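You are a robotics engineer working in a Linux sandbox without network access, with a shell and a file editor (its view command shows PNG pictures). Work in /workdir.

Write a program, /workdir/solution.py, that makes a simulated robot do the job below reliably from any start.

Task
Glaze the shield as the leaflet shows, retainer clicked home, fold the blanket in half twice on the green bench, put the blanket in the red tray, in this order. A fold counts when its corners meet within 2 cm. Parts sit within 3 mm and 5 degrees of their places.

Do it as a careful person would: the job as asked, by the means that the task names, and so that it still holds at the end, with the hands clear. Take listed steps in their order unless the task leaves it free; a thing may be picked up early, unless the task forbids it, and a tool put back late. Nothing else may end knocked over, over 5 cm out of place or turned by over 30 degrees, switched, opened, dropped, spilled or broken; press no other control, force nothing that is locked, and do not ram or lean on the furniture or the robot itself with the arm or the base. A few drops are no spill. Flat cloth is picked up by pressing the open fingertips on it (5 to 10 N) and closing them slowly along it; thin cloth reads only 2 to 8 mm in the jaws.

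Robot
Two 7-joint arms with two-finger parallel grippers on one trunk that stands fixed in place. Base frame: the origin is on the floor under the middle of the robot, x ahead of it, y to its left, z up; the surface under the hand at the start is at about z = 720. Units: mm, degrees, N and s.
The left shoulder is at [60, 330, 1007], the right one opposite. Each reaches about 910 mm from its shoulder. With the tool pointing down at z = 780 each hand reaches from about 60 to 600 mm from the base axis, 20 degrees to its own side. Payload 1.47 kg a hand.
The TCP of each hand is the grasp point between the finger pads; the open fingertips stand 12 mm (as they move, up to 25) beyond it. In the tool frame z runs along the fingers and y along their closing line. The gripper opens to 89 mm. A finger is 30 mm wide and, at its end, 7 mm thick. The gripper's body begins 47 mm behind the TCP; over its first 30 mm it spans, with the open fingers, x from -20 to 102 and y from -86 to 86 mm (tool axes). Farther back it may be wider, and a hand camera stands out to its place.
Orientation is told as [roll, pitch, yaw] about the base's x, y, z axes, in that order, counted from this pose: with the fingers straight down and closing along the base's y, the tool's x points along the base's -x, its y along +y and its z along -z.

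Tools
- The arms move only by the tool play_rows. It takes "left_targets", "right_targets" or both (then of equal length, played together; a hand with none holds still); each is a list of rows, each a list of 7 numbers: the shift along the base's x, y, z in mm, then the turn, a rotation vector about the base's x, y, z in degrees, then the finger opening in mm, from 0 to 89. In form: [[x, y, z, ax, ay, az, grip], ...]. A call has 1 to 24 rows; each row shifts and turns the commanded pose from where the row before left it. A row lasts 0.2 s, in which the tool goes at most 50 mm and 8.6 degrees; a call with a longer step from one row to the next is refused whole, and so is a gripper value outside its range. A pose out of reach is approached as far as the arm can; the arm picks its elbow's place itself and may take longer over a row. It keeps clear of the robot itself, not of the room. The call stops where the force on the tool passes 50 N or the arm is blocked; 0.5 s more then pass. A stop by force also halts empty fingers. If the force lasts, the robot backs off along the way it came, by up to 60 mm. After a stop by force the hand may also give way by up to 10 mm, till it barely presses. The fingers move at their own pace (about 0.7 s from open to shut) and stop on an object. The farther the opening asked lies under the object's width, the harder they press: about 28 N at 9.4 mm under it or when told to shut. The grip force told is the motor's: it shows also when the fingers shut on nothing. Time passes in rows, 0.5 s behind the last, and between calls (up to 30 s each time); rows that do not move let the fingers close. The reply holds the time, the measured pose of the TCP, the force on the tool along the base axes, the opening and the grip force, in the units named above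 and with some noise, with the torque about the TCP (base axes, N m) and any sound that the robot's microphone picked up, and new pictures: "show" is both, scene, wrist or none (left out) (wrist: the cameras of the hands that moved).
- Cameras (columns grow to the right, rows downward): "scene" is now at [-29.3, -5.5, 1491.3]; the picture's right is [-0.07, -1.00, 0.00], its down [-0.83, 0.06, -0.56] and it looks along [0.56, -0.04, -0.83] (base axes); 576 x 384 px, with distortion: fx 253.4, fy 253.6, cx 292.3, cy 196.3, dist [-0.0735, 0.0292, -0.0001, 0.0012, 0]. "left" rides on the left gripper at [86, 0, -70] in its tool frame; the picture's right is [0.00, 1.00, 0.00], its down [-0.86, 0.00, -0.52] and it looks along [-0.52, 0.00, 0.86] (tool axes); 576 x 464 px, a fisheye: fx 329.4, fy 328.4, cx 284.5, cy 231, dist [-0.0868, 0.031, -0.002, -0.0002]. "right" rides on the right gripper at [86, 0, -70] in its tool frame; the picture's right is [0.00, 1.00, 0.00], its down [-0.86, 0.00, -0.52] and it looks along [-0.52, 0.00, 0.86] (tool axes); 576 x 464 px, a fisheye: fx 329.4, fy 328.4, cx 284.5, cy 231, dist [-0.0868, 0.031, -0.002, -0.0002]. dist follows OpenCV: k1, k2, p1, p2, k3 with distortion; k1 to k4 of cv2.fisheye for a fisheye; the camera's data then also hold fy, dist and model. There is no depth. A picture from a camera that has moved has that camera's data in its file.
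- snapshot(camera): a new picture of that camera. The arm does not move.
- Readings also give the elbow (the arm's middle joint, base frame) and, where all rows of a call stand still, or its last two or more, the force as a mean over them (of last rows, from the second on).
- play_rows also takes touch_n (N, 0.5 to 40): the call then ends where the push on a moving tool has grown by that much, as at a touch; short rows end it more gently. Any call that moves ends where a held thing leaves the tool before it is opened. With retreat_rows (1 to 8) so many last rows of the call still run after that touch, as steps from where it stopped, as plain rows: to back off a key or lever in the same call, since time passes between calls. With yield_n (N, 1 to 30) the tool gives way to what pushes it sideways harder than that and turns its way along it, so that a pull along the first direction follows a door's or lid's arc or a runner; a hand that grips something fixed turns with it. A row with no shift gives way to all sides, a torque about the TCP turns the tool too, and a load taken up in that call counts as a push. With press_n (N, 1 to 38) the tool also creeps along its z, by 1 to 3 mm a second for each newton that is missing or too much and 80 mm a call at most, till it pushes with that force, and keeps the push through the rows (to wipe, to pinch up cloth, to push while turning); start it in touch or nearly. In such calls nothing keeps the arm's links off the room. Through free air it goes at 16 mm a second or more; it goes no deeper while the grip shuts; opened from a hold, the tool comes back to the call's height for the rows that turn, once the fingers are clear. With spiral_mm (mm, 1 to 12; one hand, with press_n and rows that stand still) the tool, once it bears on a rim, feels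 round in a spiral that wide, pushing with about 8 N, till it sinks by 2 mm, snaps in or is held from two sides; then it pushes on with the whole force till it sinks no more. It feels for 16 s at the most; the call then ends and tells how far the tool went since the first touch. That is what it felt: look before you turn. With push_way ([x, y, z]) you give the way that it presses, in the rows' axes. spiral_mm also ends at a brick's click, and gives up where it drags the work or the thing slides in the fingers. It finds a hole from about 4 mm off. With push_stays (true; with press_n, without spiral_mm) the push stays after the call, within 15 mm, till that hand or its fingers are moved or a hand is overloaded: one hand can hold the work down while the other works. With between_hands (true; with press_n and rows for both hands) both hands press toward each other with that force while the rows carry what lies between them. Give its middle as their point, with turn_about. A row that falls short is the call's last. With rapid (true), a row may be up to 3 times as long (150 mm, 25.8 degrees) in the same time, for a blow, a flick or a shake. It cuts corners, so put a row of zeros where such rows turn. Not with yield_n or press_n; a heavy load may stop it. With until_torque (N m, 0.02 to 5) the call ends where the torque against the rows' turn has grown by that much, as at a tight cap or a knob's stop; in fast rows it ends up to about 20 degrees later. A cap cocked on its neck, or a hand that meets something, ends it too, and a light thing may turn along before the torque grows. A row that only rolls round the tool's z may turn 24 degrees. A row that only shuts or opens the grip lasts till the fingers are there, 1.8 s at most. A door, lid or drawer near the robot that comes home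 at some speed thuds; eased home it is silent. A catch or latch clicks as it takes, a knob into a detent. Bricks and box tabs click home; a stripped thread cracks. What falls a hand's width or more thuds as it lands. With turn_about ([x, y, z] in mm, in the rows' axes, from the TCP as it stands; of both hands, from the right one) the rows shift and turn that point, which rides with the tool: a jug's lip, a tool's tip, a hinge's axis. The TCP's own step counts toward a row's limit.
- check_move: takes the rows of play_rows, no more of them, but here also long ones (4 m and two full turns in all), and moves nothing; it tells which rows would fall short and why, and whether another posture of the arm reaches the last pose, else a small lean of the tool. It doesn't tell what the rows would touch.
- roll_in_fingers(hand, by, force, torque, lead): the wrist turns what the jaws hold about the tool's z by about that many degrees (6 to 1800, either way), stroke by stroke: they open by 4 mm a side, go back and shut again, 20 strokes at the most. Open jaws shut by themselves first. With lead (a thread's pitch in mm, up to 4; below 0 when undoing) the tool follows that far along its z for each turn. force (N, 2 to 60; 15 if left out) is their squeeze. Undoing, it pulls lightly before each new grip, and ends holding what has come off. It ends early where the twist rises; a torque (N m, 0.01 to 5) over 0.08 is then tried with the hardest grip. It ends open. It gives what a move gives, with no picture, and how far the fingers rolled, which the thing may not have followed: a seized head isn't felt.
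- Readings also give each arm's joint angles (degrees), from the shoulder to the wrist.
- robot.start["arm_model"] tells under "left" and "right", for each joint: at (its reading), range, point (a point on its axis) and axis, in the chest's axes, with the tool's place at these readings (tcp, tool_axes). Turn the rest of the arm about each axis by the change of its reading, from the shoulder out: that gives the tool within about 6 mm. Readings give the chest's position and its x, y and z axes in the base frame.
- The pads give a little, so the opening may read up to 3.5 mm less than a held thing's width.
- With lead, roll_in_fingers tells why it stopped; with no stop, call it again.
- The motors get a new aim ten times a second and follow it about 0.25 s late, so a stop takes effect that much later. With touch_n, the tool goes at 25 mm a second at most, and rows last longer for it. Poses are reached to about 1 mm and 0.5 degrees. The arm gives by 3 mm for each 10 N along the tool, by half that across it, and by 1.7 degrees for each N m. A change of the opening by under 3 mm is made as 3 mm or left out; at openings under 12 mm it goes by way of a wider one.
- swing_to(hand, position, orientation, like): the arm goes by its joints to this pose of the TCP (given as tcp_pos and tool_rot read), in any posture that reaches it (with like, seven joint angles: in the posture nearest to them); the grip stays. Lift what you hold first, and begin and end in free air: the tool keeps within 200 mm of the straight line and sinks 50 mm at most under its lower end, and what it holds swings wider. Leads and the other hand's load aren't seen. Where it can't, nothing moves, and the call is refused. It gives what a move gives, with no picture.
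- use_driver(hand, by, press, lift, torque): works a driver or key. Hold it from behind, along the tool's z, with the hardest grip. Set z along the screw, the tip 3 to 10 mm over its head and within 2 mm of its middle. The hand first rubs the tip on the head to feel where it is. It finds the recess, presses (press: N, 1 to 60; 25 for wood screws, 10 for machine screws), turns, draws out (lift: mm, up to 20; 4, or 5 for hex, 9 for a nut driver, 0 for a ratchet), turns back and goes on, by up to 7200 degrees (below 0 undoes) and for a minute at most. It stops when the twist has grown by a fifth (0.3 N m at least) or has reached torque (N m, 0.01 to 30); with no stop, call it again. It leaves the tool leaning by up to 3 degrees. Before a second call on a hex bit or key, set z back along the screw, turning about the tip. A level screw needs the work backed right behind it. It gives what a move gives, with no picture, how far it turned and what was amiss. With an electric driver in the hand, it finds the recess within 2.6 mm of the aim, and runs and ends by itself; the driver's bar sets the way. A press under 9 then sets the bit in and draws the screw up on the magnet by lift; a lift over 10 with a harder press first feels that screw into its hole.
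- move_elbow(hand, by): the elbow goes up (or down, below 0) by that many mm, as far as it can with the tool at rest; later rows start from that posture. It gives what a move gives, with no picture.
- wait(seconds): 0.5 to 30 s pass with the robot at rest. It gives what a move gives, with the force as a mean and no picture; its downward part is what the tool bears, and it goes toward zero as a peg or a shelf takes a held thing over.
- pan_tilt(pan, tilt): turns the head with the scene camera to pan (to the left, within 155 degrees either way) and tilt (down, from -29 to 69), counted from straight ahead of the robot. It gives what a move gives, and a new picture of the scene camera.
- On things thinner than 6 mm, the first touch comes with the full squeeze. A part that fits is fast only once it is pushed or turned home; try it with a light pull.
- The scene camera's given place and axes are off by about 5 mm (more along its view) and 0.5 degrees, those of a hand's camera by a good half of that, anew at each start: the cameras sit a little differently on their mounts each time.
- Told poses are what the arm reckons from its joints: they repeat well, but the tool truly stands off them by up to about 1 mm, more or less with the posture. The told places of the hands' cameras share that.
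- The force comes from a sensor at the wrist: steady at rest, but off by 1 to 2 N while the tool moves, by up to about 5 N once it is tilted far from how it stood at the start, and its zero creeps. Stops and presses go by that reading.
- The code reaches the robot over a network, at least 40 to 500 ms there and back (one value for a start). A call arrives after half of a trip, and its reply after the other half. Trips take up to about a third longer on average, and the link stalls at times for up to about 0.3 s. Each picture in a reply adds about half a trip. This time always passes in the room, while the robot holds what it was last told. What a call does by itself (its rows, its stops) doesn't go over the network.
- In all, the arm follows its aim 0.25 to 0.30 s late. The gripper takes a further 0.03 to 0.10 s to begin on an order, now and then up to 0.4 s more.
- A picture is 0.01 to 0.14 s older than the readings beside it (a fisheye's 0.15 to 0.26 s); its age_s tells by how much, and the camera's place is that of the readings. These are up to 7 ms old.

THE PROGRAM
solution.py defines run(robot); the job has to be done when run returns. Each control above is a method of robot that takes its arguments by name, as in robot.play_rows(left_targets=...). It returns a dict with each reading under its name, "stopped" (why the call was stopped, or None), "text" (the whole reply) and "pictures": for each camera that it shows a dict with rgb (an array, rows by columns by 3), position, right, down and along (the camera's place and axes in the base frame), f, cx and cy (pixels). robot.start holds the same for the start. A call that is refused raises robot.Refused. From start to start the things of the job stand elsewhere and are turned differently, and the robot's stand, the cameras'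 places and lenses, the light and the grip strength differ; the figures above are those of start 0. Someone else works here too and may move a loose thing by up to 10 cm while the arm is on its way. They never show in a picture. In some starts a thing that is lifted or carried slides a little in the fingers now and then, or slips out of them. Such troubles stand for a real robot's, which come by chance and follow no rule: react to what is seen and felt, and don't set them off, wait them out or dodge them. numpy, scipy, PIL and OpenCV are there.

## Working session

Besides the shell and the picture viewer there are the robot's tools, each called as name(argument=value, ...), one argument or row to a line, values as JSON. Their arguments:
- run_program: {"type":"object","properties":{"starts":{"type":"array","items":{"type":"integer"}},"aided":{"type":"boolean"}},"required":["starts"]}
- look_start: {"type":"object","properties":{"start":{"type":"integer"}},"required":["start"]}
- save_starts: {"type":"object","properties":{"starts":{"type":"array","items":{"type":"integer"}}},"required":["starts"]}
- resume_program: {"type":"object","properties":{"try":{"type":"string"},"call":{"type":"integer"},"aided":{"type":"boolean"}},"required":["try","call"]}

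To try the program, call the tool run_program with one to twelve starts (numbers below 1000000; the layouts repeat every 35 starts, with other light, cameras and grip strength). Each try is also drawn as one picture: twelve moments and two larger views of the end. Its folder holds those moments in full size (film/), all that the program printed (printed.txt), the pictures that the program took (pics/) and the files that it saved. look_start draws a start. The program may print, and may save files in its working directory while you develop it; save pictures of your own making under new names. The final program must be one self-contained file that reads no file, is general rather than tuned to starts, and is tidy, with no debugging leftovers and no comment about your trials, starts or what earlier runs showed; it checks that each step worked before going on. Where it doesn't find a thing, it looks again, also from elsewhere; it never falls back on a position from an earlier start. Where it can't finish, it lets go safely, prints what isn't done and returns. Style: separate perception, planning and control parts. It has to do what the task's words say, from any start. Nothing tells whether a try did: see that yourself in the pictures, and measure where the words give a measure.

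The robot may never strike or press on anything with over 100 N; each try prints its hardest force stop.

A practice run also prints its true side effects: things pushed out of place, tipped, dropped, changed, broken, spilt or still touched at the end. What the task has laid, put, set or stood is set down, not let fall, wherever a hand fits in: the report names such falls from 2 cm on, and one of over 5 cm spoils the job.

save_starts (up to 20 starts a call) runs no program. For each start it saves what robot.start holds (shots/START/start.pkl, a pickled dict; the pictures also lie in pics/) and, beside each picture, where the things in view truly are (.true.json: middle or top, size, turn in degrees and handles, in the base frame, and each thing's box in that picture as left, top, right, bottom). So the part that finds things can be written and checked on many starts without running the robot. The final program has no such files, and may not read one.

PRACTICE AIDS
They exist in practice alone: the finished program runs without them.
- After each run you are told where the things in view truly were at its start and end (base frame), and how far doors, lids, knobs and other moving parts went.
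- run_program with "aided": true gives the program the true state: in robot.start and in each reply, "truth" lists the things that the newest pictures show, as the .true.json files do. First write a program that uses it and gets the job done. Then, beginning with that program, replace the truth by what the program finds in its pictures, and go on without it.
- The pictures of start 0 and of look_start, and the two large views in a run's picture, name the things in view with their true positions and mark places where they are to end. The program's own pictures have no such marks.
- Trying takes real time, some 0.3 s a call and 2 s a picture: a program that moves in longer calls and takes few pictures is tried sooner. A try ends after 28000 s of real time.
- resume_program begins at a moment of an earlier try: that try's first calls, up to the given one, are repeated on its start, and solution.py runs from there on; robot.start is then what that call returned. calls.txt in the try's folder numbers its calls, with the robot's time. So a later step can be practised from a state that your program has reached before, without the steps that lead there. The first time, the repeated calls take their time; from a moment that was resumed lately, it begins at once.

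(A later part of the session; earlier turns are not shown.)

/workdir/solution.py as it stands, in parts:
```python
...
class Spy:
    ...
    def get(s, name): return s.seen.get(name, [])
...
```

View /workdir/my/a.png

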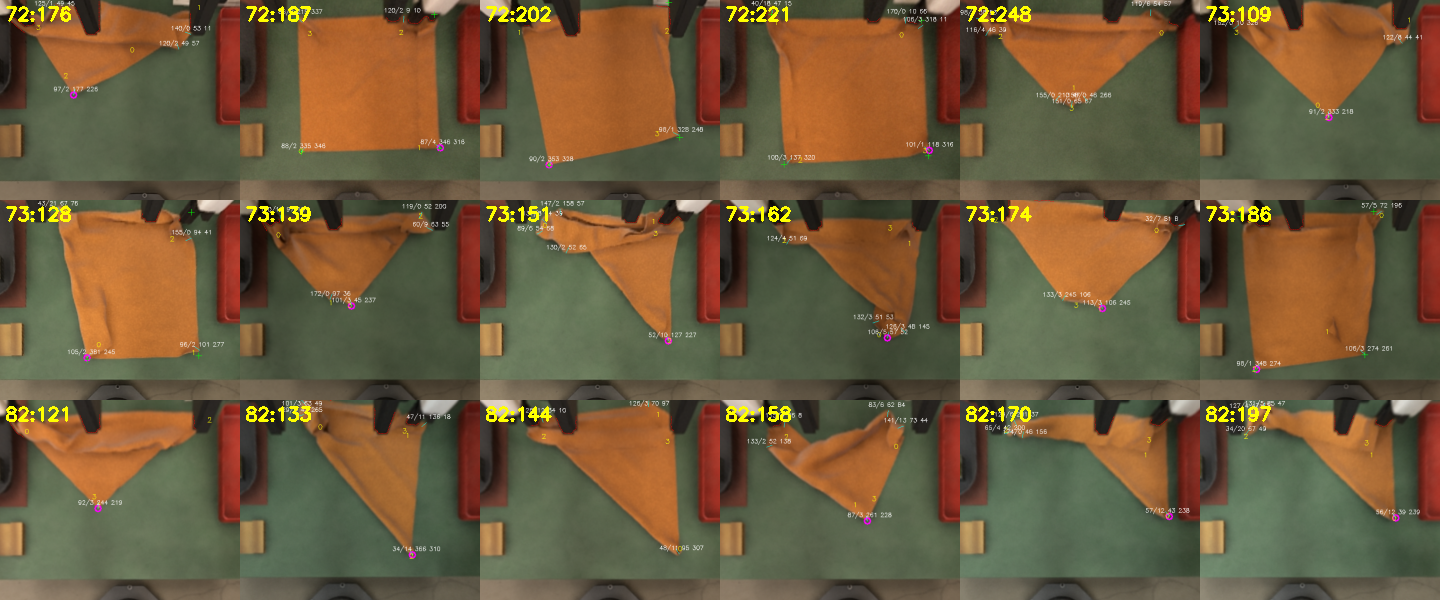

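```bash
cd /workdir && sed -n '/GLAZED/,$p' runs/038_start71/log.txt | cut -c1-190 | grep -v "^together"; ls runs/038_start71/v | tr '\n' ' ' | cut -c1-1500
```

```text
GLAZED [('cover ', [605.0, 310.0, 739.0], -89.0, 0), ('cover ', [606.0, 310.0, 734.0], -89.0, 0), ('filter', [606.0, 311.0, 736.0], -89.0, 0), ('lens r', [606.0, 310.0, 747.0], -89.0, 0), ('
layout Layout(front=np.float64(330.1958790093709), left=np.float64(202.76819699836773), tray=Patch(centre=array([ 608.8, -408.3]), axis=array([1., 0.]), size=array([270., 270.]), fill=np.flo
## survey call 94 t 203.50 w 364 [[569, -10, 721], [670, -113, 721], [469, -205, 721], [435, -8, 722]] [144, 221, 199, 134, 219, 257] [254.6 249.3] 0.68
pinch [('left', [453.0, -34.0, 743.0], [0.0, 0.0], 2.4)]
pinch [('right', [617.0, -141.0, 743.0], [0.0, 0.0], 3.1)]
stretched 389.77
## survey call 113 t 254.50 w 671 [[503, -42, 721], [742, -125, 721], [598, -143, 723], [700, 151, 741]] [253, 145, 311, 275, 138, 279] [370.5 309.5] 0.60
end 0.00
pinch [('right', [534.0, -41.0, 743.0], [0.0, 0.0], 1.9)]
stretched 338.86
## survey call 124 t 285.90 w 843 [[690, -217, 743], [384, -205, 724], [402, 186, 721], [715, 124, 740]] [306, 391, 319, 341, 495, 466] [409.7 357.4] 0.91
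end 390.92
## creased call 133 t 305.70 w 885 [[701, -225, 724], [376, -189, 724], [400, 182, 721], [712, 125, 740]] [326, 371, 317, 350, 506, 459]
pinch [('left', [457.0, 166.0, 743.0], [0.0, 0.0], 2.4), ('right', [442.0, -194.0, 743.0], [0.0, 0.0], 2.4)]
stretched 384.85
## survey call 146 t 339.00 w 985 [[401, -241, 721], [638, -215, 723], [648, 170, 722], [411, 117, 747]] [238, 385, 242, 358, 479, 402] [420.5 321.2] 0.92
pinch [('left', [428.0, 135.0, 743.0], [0.0, 0.0], 2.9), ('right', [451.0, -232.0, 743.0], [0.0, 0.0], 2.4)]
stretched 372.77
## survey call 159 t 372.00 w 1152 [[335, -224, 624], [629, -227, 721], [633, 168, 721], [307, 146, 634]] [294, 395, 326, 371, 492, 492] [405.  321.5] 0.94
far depth 300.45 {'left': np.float64(4.666562636757751), 'right': np.float64(6.070108409433873)}
## survey call 167 t 387.30 w 1185 [[355, -228, 721], [745, -227, 721], [741, 170, 721], [374, 130, 752]] [390, 397, 369, 358, 554, 514] [406.2 402.2] 0.97
## swept call 174 t 402.60 w 1230 [[356, -228, 721], [745, -226, 721], [742, 170, 721], [351, 152, 738]] [389, 396, 391, 380, 554, 546]
## survey call 176 t 408.00 w 1237 [[356, -228, 721], [745, -226, 721], [742, 170, 721], [351, 152, 738]] [389, 396, 391, 380, 554, 546] [405.3 402.2] 0.98
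square [394.9 400.6 399.1 397.3] [5.4 5.6 5.3 8.4]
## creased call 183 t 421.40 w 1274 [[356, -228, 721], [745, -225, 721], [742, 170, 721], [355, 149, 721]] [389, 395, 387, 377, 554, 540]
## survey call 185 t 425.30 w 1280 [[356, -228, 721], [745, -225, 721], [742, 170, 721], [355, 149, 721]] [389, 395, 387, 377, 554, 540] [404.6 402.4] 0.97
square [396.5 400.  396.6 398.8] [14.3  5.8  4.2  8.6]
## creased call 191 t 438.50 w 1316 [[355, -228, 721], [743, -226, 721], [738, 171, 721], [354, 145, 721]] [388, 397, 384, 373, 553, 537]
pinch [('left', [402.0, 144.0, 743.0], [0.0, 0.0], 2.4), ('right', [407.0, -221.0, 743.0], [0.0, 0.0], 2.4)]
stretched 385.02
## survey call 204 t 465.80 w 1433 [[651, -227, 723], [375, -231, 728], [370, 164, 721], [645, 139, 722]] [276, 395, 276, 366, 481, 458] [406.5 351.9] 0.97
pinch [('left', [420.0, 146.0, 743.0], [0.0, 0.0], 2.4), ('right', [424.0, -221.0, 743.0], [0.0, 0.0], 2.4)]
stretched 373.72
## survey call 217 t 493.40 w 1543 [[632, -229, 721], [327, -226, 624], [333, 165, 623], [627, 156, 727]] [305, 391, 294, 385, 494, 485] [402. 309.] 0.98
## swept call 224 t 508.60 w 1592 [[631, -229, 721], [326, -225, 624], [333, 164, 623], [628, 160, 723]] [305, 389, 295, 389, 493, 489]
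far depth 299.87 {'left': np.float64(10.875988124579616), 'right': np.float64(4.739167419260215)}
## survey call 233 t 525.70 w 1631 [[741, -230, 721], [347, -219, 728], [345, 157, 721], [737, 161, 723]] [394, 376, 392, 391, 553, 544] [405. 402.] 0.97
square [381.8 403.1 398.9 400.6] [ 2.   1.9 10.5  8.4]
## creased call 241 t 540.70 w 1661 [[741, -230, 721], [347, -219, 728], [346, 157, 721], [737, 161, 723]] [394, 376, 391, 391, 552, 544]
## survey call 243 t 544.70 w 1667 [[741, -230, 721], [347, -219, 728], [346, 157, 721], [737, 161, 723]] [394, 376, 391, 391, 552, 544] [404.3 402.2] 0.96
square [383.3 403.1 396.4 399.6] [ 2.6  1.8 10.3  8.2]
pinch [('left', [540.0, 145.0, 743.0], [0.0, 0.0], 2.4), ('right', [542.0, -216.0, 743.0], [0.0, 0.0], 2.4)]
stretched 375.64
## placed call 253 t 568.80 w 1778 [[363, -228, 721], [361, -226, 730], [361, 164, 721], [365, 163, 721]] [2, 390, 4, 391, 392, 389] [535. 150. 730.] [ 535. -220.  730.]
## survey call 257 t 575.50 w 1794 [[363, -228, 721], [361, -226, 730], [361, 164, 721], [365, 163, 721]] [2, 390, 4, 391, 392, 389] [409.5 206.9] 0.97
patch [409.5 206.9] 0.968
pinch [('left', [539.0, -31.0, 743.0], [0.0, 0.0], 6.0), ('right', [379.0, -30.0, 743.0], [0.0, 0.0], 6.8)]
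## gripped call 265 t 595.40 w 1874 [[363, -211, 721], [361, -209, 730], [359, 148, 721], [363, 147, 721]] [2, 357, 4, 358, 359, 356]
pinch [('left', [539.0, -31.0, 743.0], [0.0, 0.0], 5.5), ('right', [379.0, -30.0, 743.0], [0.0, 0.0], 6.0)]
## gripped call 270 t 608.70 w 1961 [[363, -195, 721], [361, -193, 730], [359, 131, 721], [362, 130, 721]] [2, 324, 3, 325, 326, 323]
## lifted call 271 t 611.50 w 1981 [[461, 168, 749], [461, 157, 749], [451, 175, 757], [461, 169, 752]] [11, 20, 11, 1, 12, 12] [635. 155. 918.] [476. 155. 917.]
## placed call 273 t 616.10 w 2020 [[463, 43, 721], [461, 35, 721], [455, 48, 722], [461, 49, 722]] [8, 14, 6, 6, 9, 14] [ 635. -115.  733.] [ 475. -115.  733.]
## survey call 278 t 626.50 w 2047 [[463, 44, 721], [461, 36, 721], [455, 49, 722], [461, 49, 722]] [8, 14, 6, 5, 9, 13] [210.  208.4] 0.97
patch [210.  208.4] 0.965
ROUND 0 True True
face 335.97 330.20
## survey call 290 t 651.10 w 2099 [[510, 50, 721], [502, 53, 721], [515, 57, 723], [516, 52, 722]] [8, 13, 5, 6, 8, 14] [213.3 212.3] 0.96
at ledge [ 0.5 -1.5] 0.44
ledge 7.90 [ 45.  13.  12. 149. -98.  34.  60.]
## gripped call 294 t 665.70 w 2149 [[505, 52, 721], [498, 54, 721], [506, 58, 725], [509, 53, 723]] [7, 8, 5, 4, 6, 11]
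## lifted call 297 t 676.60 w 2213 [[667, -585, 734], [677, -571, 740], [670, -610, 737], [671, -599, 736]] [17, 39, 11, 14, 25, 28] [440. 305. 928.] [ 607. -599.  920.]
## placed call 299 t 682.00 w 2250 [[700, -503, 726], [706, -495, 725], [702, -504, 729], [700, -504, 727]] [10, 9, 2, 1, 2, 10] [440. 305. 928.] [ 609. -334.  736.]
## survey call 302 t 687.90 w 2268 [[700, -503, 726], [706, -495, 725], [702, -504, 729], [700, -504, 727]] [10, 9, 2, 1, 2, 10] [208.2 208. ] 0.96
patch [208.2 208. ] 0.964
FINISHED 2270
003_left.json 003_left.png 004_left.json 004_left.png 005_left.json 005_left.png 006_left.json 006_left.png 007_left.json 007_left.png 008_left.json 008_left.png 014_left.json 014_left.png 015_left.json 015_left.png 016_left.json 016_left.png 022_left.json 022_left.png 032_left.json 032_left.png 033_left.json 033_left.png 034_left.json 034_left.png 040_left.json 040_left.png 050_left.json 050_left.png 051_left.json 051_left.png 052_left.json 052_left.png 058_left.json 058_left.png 062_left.json 062_left.png 072_left.json 072_left.png 073_left.json 073_left.png 074_left.json 074_left.png 081_left.json 081_left.png 090_right.json 090_right.png 092_right.json 092_right.png 093_right.json 093_right.png 094_right.json 094_right.png 096_left.json 096_left.png 102_right.json 102_right.png 103_right.json 103_right.png 113_right.json 113_right.png 114_right.json 114_right.png 124_left.json 124_left.png 133_left.json 133_left.png 133_right.json 133_right.png 146_right.json 146_right.png 159_right.json 159_right.png 167_right.json 167_right.png 176_right.json 176_right.png 183_left.json 183_left.png 183_right.json 183_right.png 185_right.json 185_right.png 191_left.json 191_left.png 191_right.json 191_right.png 204_right.json 204_right.png 217_right.json 217_right.png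 233_right.json 233_right.png 241_left.json 241_left.png 241_right.json 241_right.png 243_right.json 243_right.png 253_left.json 253_left.png 253_right.json 253_right.png 257_right.json 257_right.png 265_left.json 265_left.
```

```bash
cd /workdir && for b in 022 023 024 025 026 027 028 029 030; do for d in runs/${b}_start*; do [ -f $d/log.txt ] && echo -n "$(basename $d): " && grep "^end \|^ROUND\|^square" $d/log.txt | awk '{if ($1=="end") printf "%d ", $2; else if ($1=="ROUND") printf "R%s%s | ", substr($3,1,1), substr($4,1,1); else printf "sq "}' && echo; done; done 2>/dev/null | grep -v ": $"
```

```text
026_start35: 0 390 sq sq sq RTT | 
026_start36: 0 397 sq sq sq RTT | 
026_start37: 0 397 sq RTF | 0 0 0 0 315 
026_start38: 0 393 sq sq sq RTF | 0 394 sq sq sq sq sq sq 
026_start39: 0 393 sq sq sq RTF | 335 0 391 sq sq sq RTF | 
026_start40: 0 392 sq sq sq RTT | 
026_start42: 0 0 395 sq sq sq sq sq RTT | 
026_start43: 0 0 391 sq sq sq RTT | 
026_start44: 0 393 sq 0 327 0 395 sq RTF | 
026_start45: 0 296 395 sq sq sq RTT | 
026_start46: 0 0 389 0 389 sq sq sq sq sq sq sq 
027_start37: sq 
029_start47: 0 0 388 sq sq sq sq sq RTF | 0 
029_start48: 0 397 sq sq sq sq sq RTF | 
029_start49: 0 325 388 sq sq RTF | 0 
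029_start50: 0 293 396 sq sq RTF | 0 394 sq sq RTF | 
029_start51: 0 384 sq sq RTF | 0 394 
029_start52: 0 0 245 391 sq sq sq sq sq RTF | 
029_start53: 0 396 0 394 sq sq sq sq sq RTF | 
029_start54: 0 380 0 0 0 
029_start55: 0 0 0 0 0 0 
029_start56: 0 0 0 0 0 0 0 
029_start57: 0 0 396 sq sq sq sq sq RFF | 0 
029_start58: 0 0 388 sq sq RTF | 0 
030_start59: 0 297 393 sq RTF | 0 0 332 
030_start60: 0 392 sq RTF | 0 0 0 
030_start61: 0 0 300 0 0 397 
030_start62: 0 0 0 343 0 0 0 
030_start63: 0 0 396 sq sq sq RTF | 
030_start64: 0 0 0 0 
030_start65: 0 405 0 0 364 
030_start66: 0 267 0 390 395 sq sq 
030_start67: 0 0 390 sq RTF | 
030_start68: 0 347 0 390 sq RTT | 
030_start69: 0 344 395 sq sq sq sq sq sq sq RTF | 
030_start70: 0 0 406 sq RTF | 
```

```bash
cd /workdir && python3 - <<'E'
import re,difflib
def fns(p):
    s=open(p).read()
    d={}
    for m in re.finditer(r'^( *)def (\w+)\(.*?(?=^\1def |^class |^[A-Za-z#]|\Z)',s,re.S|re.M):
        d.setdefault(m.group(2),m.group(0))
    return d,s
a,sa=fns('runs/026_start35/solution.py'); b,sb=fns('solution.py')
for n in ['closing_yaw','pinch_pose','grip_cost','choose_neighbour','tip_grips','choose_tip','choose_far_tip','pinch','close_on','gather','let_go','take_tip','draw_out','hang','sway','spread','flatten','lay_open','turn_over','sweep','sweep_path','first_fold','take_both_plies','second_fold','tandem_poses']:
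    if a.get(n)!=b.get(n):
        print('=====',n)
        print(''.join(l for l in difflib.unified_diff((a.get(n) or '').splitlines(1),(b.get(n) or '').splitlines(1),n=0) if not l.startswith(('---','+++','@@'))))
print(re.findall(r'PINCH_DEPTHS = .*',sa), re.findall(r'UNTWIST.*',sa))
E
```

```text
===== flatten
-        end, laid = None, False
+        end, turned = None, False
-                end, laid = self.spread(), False
+                end, turned = self.spread(), False
+                if not self.SHORT:
+                    end = self.clear_sides(end)
+                    if end is not None:
+                        self.lay_open(end)
+                        end = None if self.free_hands() else self.survey().end(180)
-            (self.turn_over if laid else self.lay_open)(end)
-            end, laid = None, not laid
-            if not self.free_hands():
+            if not turned:
+                self.crease(*hem_grip(end))
+            (self.lay_open if turned else self.turn_over)(end)
+            end, turned = None, not turned
+            if self.free_hands():
+                continue
+            outline = self.survey()
+            if not turned and self.sweep(outline.end(180)):
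-                grips, end = middle_grips(outline), outline.end(180)
-                if grips is not None and not hindered(grips, self.layout):
+            if not turned and middle_grips(outline):
+                corner = corner_grip(outline.end(180), "left")
+                self.crease("left", corner, corner.inward)
+                outline = self.survey()
+                grips = middle_grips(outline)
+                if grips and not hindered(grips, self.layout):
+            end = outline.end(180)

===== lay_open
-        if far is not None:
-            self.sweep(far)
-        self.pull(self.layout.place(225), np.array([102.0, 0.0]))
-        near = self.survey().end(180)
-        if near is not None:
-            self.sweep(near)
+        self.sweep(far)
+        depth = 315 if far is None else np.mean([corner[0] for corner in far.corners.values()]) - self.layout.front
+        note("far depth", depth, far and far.cuts)
+        self.pull(self.layout.place(225), np.array([np.clip(BLANKET + 27 - depth, 70, 135), 0.0]))

===== sweep
-    def sweep(self, end, hold=5):
-        """Lays down the tips of an end's corners, which a pinch may have left standing."""
-        paths = {hand: sweep_path(hand, end) for hand in HANDS}
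-        self.approach({hand: path[0].shifted(dz=30) for hand, path in paths.items()}, 0.0)
-        self.hands.follow(paths, step=22, rest=hold)
-        self.hands.follow({hand: [path[-1].shifted(dz=75)] for hand, path in paths.items()})
-        self.spy("swept")
+    def sweep(self, end):
+        """Strokes out the corners of an end that lie turned in, while the other hand holds the blanket down."""
+        hands = self.hands
+        for hand in needs_sweep(end):
+            path, holder = sweep_path(hand, end), OTHER[hand]
+            spot = end.corners[hand] + 200 * end.sides[hand] + 250 * inward_of(end, hand)
+            self.park(hand)
+            self.touch(holder, reaching(holder, at(spot, BENCH_Z + 4), 270 * SIDE[holder]), 0.0)
+            hands.rest(holder, press_n=7, push_stays=True)
+            hands.travel(hand, path[0].shifted(dz=30), grip=0.0)
+            hands.go(hand, *path, step=22, rest=5)
+            hands.follow({each: [hands.pose(each).shifted(dz=110)] for each in HANDS})
+            self.spy("swept")
+        return bool(needs_sweep(end))

===== take_both_plies
-        """Pinches up the strip's two plies, then once more to get them deep into the jaws; returns what hangs below."""
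+        """Pinches up a ridge, then takes it anew at its foot, which gets the lower ply deep into the jaws too."""
-        if not self.close_on(poses, lift=12) or hands.width("right") < 4.2:
-            return None
+        if not self.close_on(poses, lift=12) or hands.width("right") < 3.6:
+            return False
-        length = BLANKET / 2 - 12
-        for opening in (44, 36, 30):
+        for opening in (44, 26):
-            length -= 0.44 * (opening - 6)
-            if self.holding() and 4.2 < hands.width("right") < 8.5:
-                return length
-        return None
+            if self.holding() and 3.8 < hands.width("right") < 8.5:
+                return True
+        return False

===== second_fold
-        for inset in self.INSET + np.array([0, 6, -5]):
+        for inset in self.INSET + np.array([0, 6]):
-            length = self.take_both_plies(poses)
-            if length is not None:
+            if self.take_both_plies(poses):
-        depth = min(225, 572 - layout.front)
-        start = min(190, 270 - layout.middle)
+        depth, start = min(225, 572 - layout.front), min(190, 270 - layout.middle)
-                             tandem_poses(layout.place(depth, start), length + 30, span), step=35):
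+                             tandem_poses(layout.place(depth, start), 197, span, lean=self.BACK), step=35):
-        way = ((start - 12, length + 3, 0), (start - 80, length - 20, 0), (start - 150, length - 65, 0),
-               (-85, 48, 9), (-128, 22, 21), (-130, 11, 30))
-        if not self.together(*(tandem_poses(layout.place(depth, aside), height, span, back=back)
-                               for aside, height, back in way), step=30):
+        way = ((12, 174, 1), (80, 147, 1), (150, 102, 1), (235, 48, 1), (268, 24, 1), (270, 13, 1))
+        if not self.together(*(tandem_poses(layout.place(depth, start - ahead), height, span, lean=back * self.BACK)
+                               for ahead, height, back in way), step=30):

===== tandem_poses
-def tandem_poses(centre, height, span, angle=0.0, opening=0.0, back=0.0):
+def tandem_poses(centre, height, span, angle=0.0, opening=0.0, lean=0.0):
-                           90 + 90 * SIDE[hand] + angle, (0, -back), np.array([0, -SIDE[hand]]), opening)
+                           90 + 90 * SIDE[hand] + angle, (0, lean * (hand == "right")), np.array([0, -SIDE[hand]]), opening)

['PINCH_DEPTHS = {"corner": 32.0, "edge": 32.0, "side": 16.0}'] ['UNTWIST = 1', 'UNTWIST else 3)}']
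```

```bash
cd /workdir && for d in runs/038_start*; do echo == $d; grep -B2 -A3 "press_n': 35" $d/calls.log | grep -v "^--\|STOP stopped in row.*changed by as much" | cut -c1-130; done | head -90; cat src/x_gl.py; cat src/a_head.py | sed -n 1,30p
```

```text
== runs/038_start71
    l n=21 p[605.8, 310.3, 771.5] r[0.1, 0.0, 91.3] F[0.2, 0.5, 1.0] w49.9/26.7 q[-24  34  28 110 -23  42 -71]
#84 play_rows {'press_n': 35} t=185.1 w=329(+10)
    l n=14 p[606.4, 309.8, 761.1] r[0.6, -0.3, 91.3] F[-15.9, 2.3, 35.3] w49.9/27.7 q[-23  36  28 108 -24  42 -70]
    TEXT heard: snap
#85 play_rows {} t=187.5 w=336(+7)
== runs/038_start72
    l n=20 p[603.2, 411.4, 769.3] r[-0.2, 0.0, 90.9] F[-0.1, 1.0, 1.0] w49.9/27.2 q[-22  32  14 110 -11  40 -90]
#145 play_rows {'press_n': 35} t=342.3 w=610(+10)
    l n=14 p[603.8, 411.8, 760.3] r[0.1, -0.4, 91.0] F[-15.7, -0.5, 33.1] w49.9/27.6 q[-21  33  13 109 -12  39 -89]
    TEXT heard: snap
#146 play_rows {} t=344.6 w=614(+4)
== runs/038_start73
    l n=21 p[554.6, 411.0, 769.7] r[-0.1, -0.1, 90.7] F[0.7, 0.2, 1.0] w50.0/26.8 q[-37  27  28 121 -21  37 -84]
#79 play_rows {'press_n': 35} t=191.8 w=342(+11)
    l n=14 p[555.0, 411.0, 761.4] r[0.2, -0.4, 90.7] F[-13.8, 0.6, 34.6] w50.0/27.2 q[-36  28  27 120 -22  36 -83]
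    TEXT heard: snap
#80 play_rows {} t=194.3 w=349(+8)
== runs/038_start74
    l n=21 p[555.0, 408.2, 771.1] r[0.3, -0.1, 91.7] F[0.3, 0.1, 1.0] w50.0/26.4 q[-38  27  30 120 -22  38 -82]
#88 play_rows {'press_n': 35} t=198.9 w=346(+9)
    l n=14 p[555.4, 408.5, 760.6] r[0.8, -0.4, 91.7] F[-14.5, -0.7, 35.0] w50.0/26.7 q[-37  29  29 120 -23  37 -81]
    TEXT heard: snap
#89 play_rows {} t=201.1 w=352(+6)
== runs/038_start75
    l n=16 p[552.3, 313.1, 781.8] r[-0.1, 0.0, 90.9] F[-0.8, 0.3, 0.5] w39.6/0.0 q[-11  22  13 123  -8  36 -81]
#187 play_rows {'press_n': 35} t=353.1 w=628(+9)
    l n=14 p[563.0, 313.2, 773.9] r[-2.3, 0.1, 90.7] F[8.9, 0.6, 14.3] w43.7/7.0 q[-11  23  13 123  -9  32 -81]
    TEXT heard: snap
#188 play_rows {} t=354.5 w=630(+2)
== runs/038_start76
    l n=21 p[554.1, 360.4, 771.1] r[0.2, -0.2, 90.8] F[0.4, 0.9, 1.1] w50.0/27.2 q[-14  23  10 123  -7  35 -87]
#102 play_rows {'press_n': 35} t=208.2 w=379(+9)
    l n=14 p[554.5, 360.5, 760.8] r[0.3, -0.4, 90.8] F[-1.1, 0.1, 3.8] w50.0/27.0 q[-13  25  10 122  -8  34 -87]
    STOP stopped in row 13 (left hand): the force on the tool passed its limit at 50 N (the readings are from after the stop); the
    TEXT heard: snap | stops so far: 1, the hardest at 50 N
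== runs/038_start77
    l n=21 p[604.5, 310.7, 772.3] r[0.3, 0.3, 90.9] F[0.3, 0.7, 0.9] w49.9/26.9 q[-19  32  23 110 -18  42 -75]
#100 play_rows {'press_n': 35} t=204.0 w=381(+7)
    l n=14 p[605.1, 310.3, 765.1] r[0.2, 0.2, 91.0] F[-2.1, 0.4, 3.5] w49.9/27.6 q[-19  33  22 110 -19  41 -75]
    STOP stopped in row 9 (left hand): the force on the tool passed its limit at 50 N (the readings are from after the stop); the 
    TEXT heard: snap | stops so far: 1, the hardest at 50 N
== runs/038_start78
    l n=21 p[651.5, 359.4, 772.3] r[-0.1, -0.2, 90.4] F[0.1, 1.6, 1.0] w49.9/27.4 q[-22  40  23  97 -20  47 -80]
#88 play_rows {'press_n': 35} t=193.5 w=362(+10)
    l n=14 p[652.2, 359.0, 761.4] r[0.0, -0.3, 90.4] F[-16.9, 1.7, 34.3] w49.9/27.9 q[-22  42  22  97 -21  46 -79]
    TEXT heard: snap
#89 play_rows {} t=195.6 w=367(+5)
== runs/038_start79
    l n=21 p[654.3, 361.1, 771.4] r[0.0, -0.4, 91.2] F[0.3, 0.9, 1.3] w50.0/27.0 q[-19  40  19  96 -17  47 -81]
#102 play_rows {'press_n': 35} t=222.5 w=407(+11)
    l n=14 p[654.8, 361.0, 760.9] r[0.3, -0.8, 91.1] F[-16.9, 1.2, 33.8] w50.0/27.7 q[-18  41  18  96 -18  46 -81]
    TEXT heard: snap
#103 play_rows {} t=224.9 w=413(+6)
== runs/038_start80
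== runs/038_start81
    l n=21 p[653.1, 310.0, 770.4] r[-0.1, 0.2, 90.8] F[-0.1, 0.9, 1.2] w50.0/26.4 q[-20  41  26  97 -23  47 -73]
#84 play_rows {'press_n': 35} t=180.2 w=346(+9)
    l n=14 p[653.7, 309.5, 760.3] r[0.3, 0.3, 90.9] F[-18.0, 3.3, 34.3] w50.0/26.8 q[-20  43  26  96 -24  47 -73]
    TEXT heard: snap
#85 play_rows {} t=182.5 w=352(+6)
== runs/038_start82
    l n=20 p[550.7, 311.0, 771.5] r[-0.3, -0.3, 90.6] F[0.6, 0.4, 1.4] w50.0/28.1 q[-34  28  37 123 -28  37 -68]
#84 play_rows {'press_n': 35} t=184.3 w=334(+9)
    l n=14 p[551.0, 310.7, 761.6] r[-0.2, -0.6, 90.6] F[-12.0, 2.3, 32.7] w50.0/27.7 q[-33  29  36 122 -29  37 -66]
    TEXT heard: snap
#85 play_rows {} t=186.6 w=339(+5)

def parts(robot): return [(u['name'][:6], u['centre'], u['yaw'], u['tilt']) for n in ('cover lens', 'filter lens', 'lens retainer', 'hand shield') for u in robot.get(n)]
def experiment(robot):
    H = Hands(robot); note('S', robot.shield())
    H.swing('right', Pose([380, -400, 1100], -90)); H.swing('left', Pose([480, 330, 1100], 180))
    G = Glazier(H)
    try: G.glaze()
    finally:
        G.look_at(G.pocket.centre, 100, 90); note('END', parts(robot), H.reply['time_s'])
run = guarded(experiment)
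import copy
import itertools
from collections import namedtuple

import cv2
import numpy as np
from scipy import ndimage, optimize
from scipy.spatial.transform import Rotation

BENCH_Z = 720.0
HANDS = ("left", "right")
SIDE = {"left": 1, "right": -1}
OTHER = {"left": "right", "right": "left"}


class Trouble(Exception):
    """A step that did not work and cannot be put right."""


def note(*words):
    pass


# ---------------------------------------------------------------- geometry

def unit(v):
    v = np.asarray(v, float)
    return v / max(np.linalg.norm(v), 1e-9)
```

```bash
cd /workdir && cat > my/sp.py <<'E'
import sys,glob,re,ast,numpy as np
rows=[]
for b in sys.argv[1:]:
  for d in sorted(glob.glob('/workdir/runs/%s_start*'%b)):
    try: L=open(d+'/log.txt').read().split('\n')
    except: continue
    pin=[];span=None;prev=None;out=[]
    for l in L:
        if l.startswith('pinch'):
            m=re.findall(r"\], (\S+?)\)",l); 
            if len(m)==1: pin.append(float(m[0]))
        elif l.startswith('stretched'): span=float(l.split()[1])
        elif l.startswith('## survey'):
            m=re.search(r'(\[\[.*?\]\]) (\[.*?\])',l); g=ast.literal_eval(m.group(2)) if m else None
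        elif l.startswith('end '):
            e=float(l.split()[1]); out.append('(%s s%s e%d d%s)'%('/'.join(map(str,pin[-2:])),span and int(span),e,g and min(g[4:]))); pin=[];span=None
            if abs(e-391)<18: out.append('|')
        elif l.startswith('ROUND'): pin=[]
    print(d.split('/')[-1],' '.join(out))
E
python3 my/sp.py 026 038 029 030
```

```text
026_start35 (3.0/3.0 s378 e0 d186) (1.5 s338 e390 d482) |
026_start36 (2.3/6.8 s410 e0 d121) (0.4/2.0 s326 e397 d448) |
026_start37 (2.5/8.6 s438 e0 d150) (2.2 s331 e397 d470) | (2.5/2.9 s343 e0 d289) (0.0/2.5 s367 e0 d308) (3.2 s377 e0 d267) (0.0/2.2 s395 e0 d239) (2.5 s351 e315 d238)
026_start38 (2.4/3.2 s371 e0 d243) (2.0 s344 e393 d465) | (2.4/3.6 s380 e0 d232) (2.0 s332 e394 d461) |
026_start39 (2.4/2.4 s381 e0 d173) (2.0 s320 e393 d470) | (2.4/2.0 s366 e335 d253) (2.4 s402 e0 d350) (0.0/2.0 s331 e391 d446) |
026_start40 (2.5/3.2 s375 e0 d188) (2.0 s314 e392 d465) |
026_start41 
026_start42 (2.8/3.2 s391 e0 d92) (3.6/2.0 s434 e0 d89) (2.4 s332 e395 d417) |
026_start43 (2.3/3.1 s368 e0 d108) (1.6/3.9 s381 e0 d153) (0.0/2.0 s329 e391 d460) |
026_start44 (2.9/7.2 s404 e0 d151) (1.7 s347 e393 d465) | (2.4/2.9 s439 e0 d55) (0.0/1.7 s309 e327 d361) (7.2 s360 e0 d160) (1.9 s351 e395 d503) |
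026_start45 (3.5/2.6 s414 e0 d113) (1.6 s231 e296 d432) (2.6 s356 e395 d476) |
026_start46 (3.2/3.2 s426 e0 d99) (0.0/2.3 s339 e0 d328) (2.9 s334 e389 d462) | (2.3/11.2 s438 e0 d65) (0.0/2.3 s312 e389 d424) |
038_start71 (2.4/3.1 s389 e0 d138) (1.9 s338 e390 d466) |
038_start72 (2.3/3.1 s424 e0 d178) (2.3 s244 e346 d388) (2.3 s350 e334 d427) (0.0/2.0 s334 e361 d403) (2.7 s439 e0 d51)
038_start73 (2.3/2.9 s432 e0 d37) (0.0/2.0 s294 e279 d322) (2.3 s407 e0 d47) (3.2 s292 e0 d31) (2.3 s290 e0 d62) (2.9 s440 e0 d59) (10.8 s267 e278 d340)
038_start74 (2.2/2.2 s394 e0 d142) (0.0/1.9 s321 e393 d460) |
038_start75 (2.2/2.2 s382 e0 d303) (1.5 s335 e394 d474) | (1.9/3.0 s347 e0 d306)
038_start76 (2.0/2.7 s403 e0 d43) (2.4 s245 e312 d297) (2.0 s327 e394 d461) |
038_start77 (2.7/2.7 s392 e0 d108) (2.7 s350 e395 d410) |
038_start78 (5.3/4.1 s431 e0 d104) (1.7 s345 e395 d494) | (2.4/3.1 s362 e0 d108) (2.4 s323 e392 d462) |
038_start79 (3.2/2.7 s394 e0 d70) (2.4 s341 e398 d439) |
038_start80 
038_start81 (3.3/2.2 s415 e0 d106) (1.5 s288 e379 d456) | (1.9/4.4 s355 e0 d305) (3.0 s377 e0 d279)
038_start82 (0.0/2.1 s439 e0 d23) (3.2 s243 e0 d13) (2.9 s309 e0 d72) (2.5 s298 e0 d50) (3.6 s354 e0 d38) (6.5 s285 e0 d33)
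029_start47 (3.8/3.8 s423 e0 d68) (2.4 s245 e0 d283) (2.8 s309 e388 d445) | (2.4/2.8 s383 e0 d175)
029_start48 (2.3/2.3 s412 e0 d82) (0.0/2.1 s285 e397 d440) |
029_start49 (1.4/2.2 s319 e0 d117) (2.2 s260 e325 d329) (0.0/2.2 s257 e388 d395) | (2.5/2.5 s309 e0 d276)
029_start50 (2.5/3.1 s437 e0 d76) (2.8 s327 e293 d299) (2.8 s321 e396 d460) | (2.5/2.8 s371 e0 d269) (2.5 s351 e394 d448) |
029_start51 (2.5/3.6 s286 e0 d254) (0.0/2.1 s287 e384 d455) | (1.5/3.2 s349 e0 d213) (2.5 s318 e394 d430) |
029_start52 (2.3/2.3 s326 e0 d171) (1.6/2.3 s357 e0 d42) (0.0/3.1 s219 e245 d327) (2.0 s310 e391 d391) |
029_start53 (2.7/2.3 s441 e0 d79) (2.3 s319 e396 d420) | (0.0/4.2 s400 e0 d135) (2.7 s304 e394 d439) |
029_start54 (2.4/5.5 s388 e0 d101) (2.4 s302 e380 d396) | (0.0/3.1 s364 e0 d258) (1.7 s314 e0 d458) (1.7/2.4 s439 e0 d42)
029_start55 (10.4/4.8 s335 e0 d67) (3.6 s194 e0 d23) (0.4/2.0 s249 e0 d20) (2.0 s241 e0 d12) (2.4 s299 e0 d67) (2.0 s300 e0 d87)
029_start56 (3.1/2.3 s362 e0 d311) (2.3 s374 e0 d273) (2.3 s341 e0 d253) (2.3 s376 e0 d10) (2.7 s317 e0 d9) (3.5 s257 e0 d19) (2.3 s420 e0 d143)
029_start57 (4.8/3.2 s244 e0 d189) (0.0/1.5 s282 e0 d219) (2.1 s302 e396 d439) | (2.5/2.5 s317 e0 d348)
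029_start58 (2.0/3.2 s315 e0 d102) (0.0/2.3 s354 e0 d259) (0.0/2.0 s261 e388 d410) | (2.9/2.3 s328 e0 d266)
030_start59 (2.4/1.5 s421 e0 d79) (2.1 s292 e297 d282) (0.0/2.1 s299 e393 d431) | (2.1/2.4 s305 e0 d270) (2.1 s372 e0 d156) (2.4 s206 e332 d339)
030_start60 (2.3/6.1 s341 e0 d108) (1.7 s314 e392 d450) | (2.3/5.2 s349 e0 d246) (2.7 s326 e0 d299) (2.1 s349 e0 d156)
030_start61 (2.8/2.4 s372 e0 d96) (0.8/2.0 s278 e0 d47) (3.2 s275 e300 d356) (2.4 s352 e0 d145) (0.0/2.0 s321 e0 d280) (2.0 s267 e397 d428) |
030_start62 (5.5/2.0 s284 e0 d193) (1.5 s292 e0 d224) (2.0/2.5 s426 e0 d126) (1.5 s319 e343 d378) (2.5 s421 e0 d59) (2.8/1.5 s278 e0 d58) (2.5 s293 e0 d87)
030_start63 (1.2/2.7 s318 e0 d73) (2.0 s315 e0 d357) (0.0/2.0 s301 e396 d433) |
030_start64 (2.4/2.4 s432 e0 d72) (5.9/3.1 s378 e0 d142) (1.0/3.1 s401 e0 d170) (0.7/2.8 s386 e0 d170)
030_start65 (2.8/2.8 s350 e0 d197) (1.2/1.9 s275 e405 d401) | (1.9/1.9 s439 e0 d195) (1.2/2.8 s427 e0 d79) (1.2/1.9 s280 e364 d370)
030_start66 (4.8/2.0 s300 e0 d283) (1.7 s261 e267 d252) (2.5/2.5 s385 e0 d168) (1.7 s320 e390 d468) | (2.0/2.8 s391 e395 d477) |
030_start67 (12.7/2.3 s373 e0 d205) (0.0/2.0 s369 e0 d264) (2.3 s301 e390 d424) |
030_start68 (0.0/2.7 s343 e0 d234) (2.4 s327 e347 d390) (2.7 s371 e0 d332) (0.0/1.5 s306 e390 d441) |
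030_start69 (3.2/1.6 s437 e0 d96) (1.9 s216 e344 d355) (1.9 s314 e395 d447) |
030_start70 (3.5/2.1 s403 e0 d117) (0.0/3.8 s400 e0 d89) (1.0/2.1 s244 e406 d411) |
```

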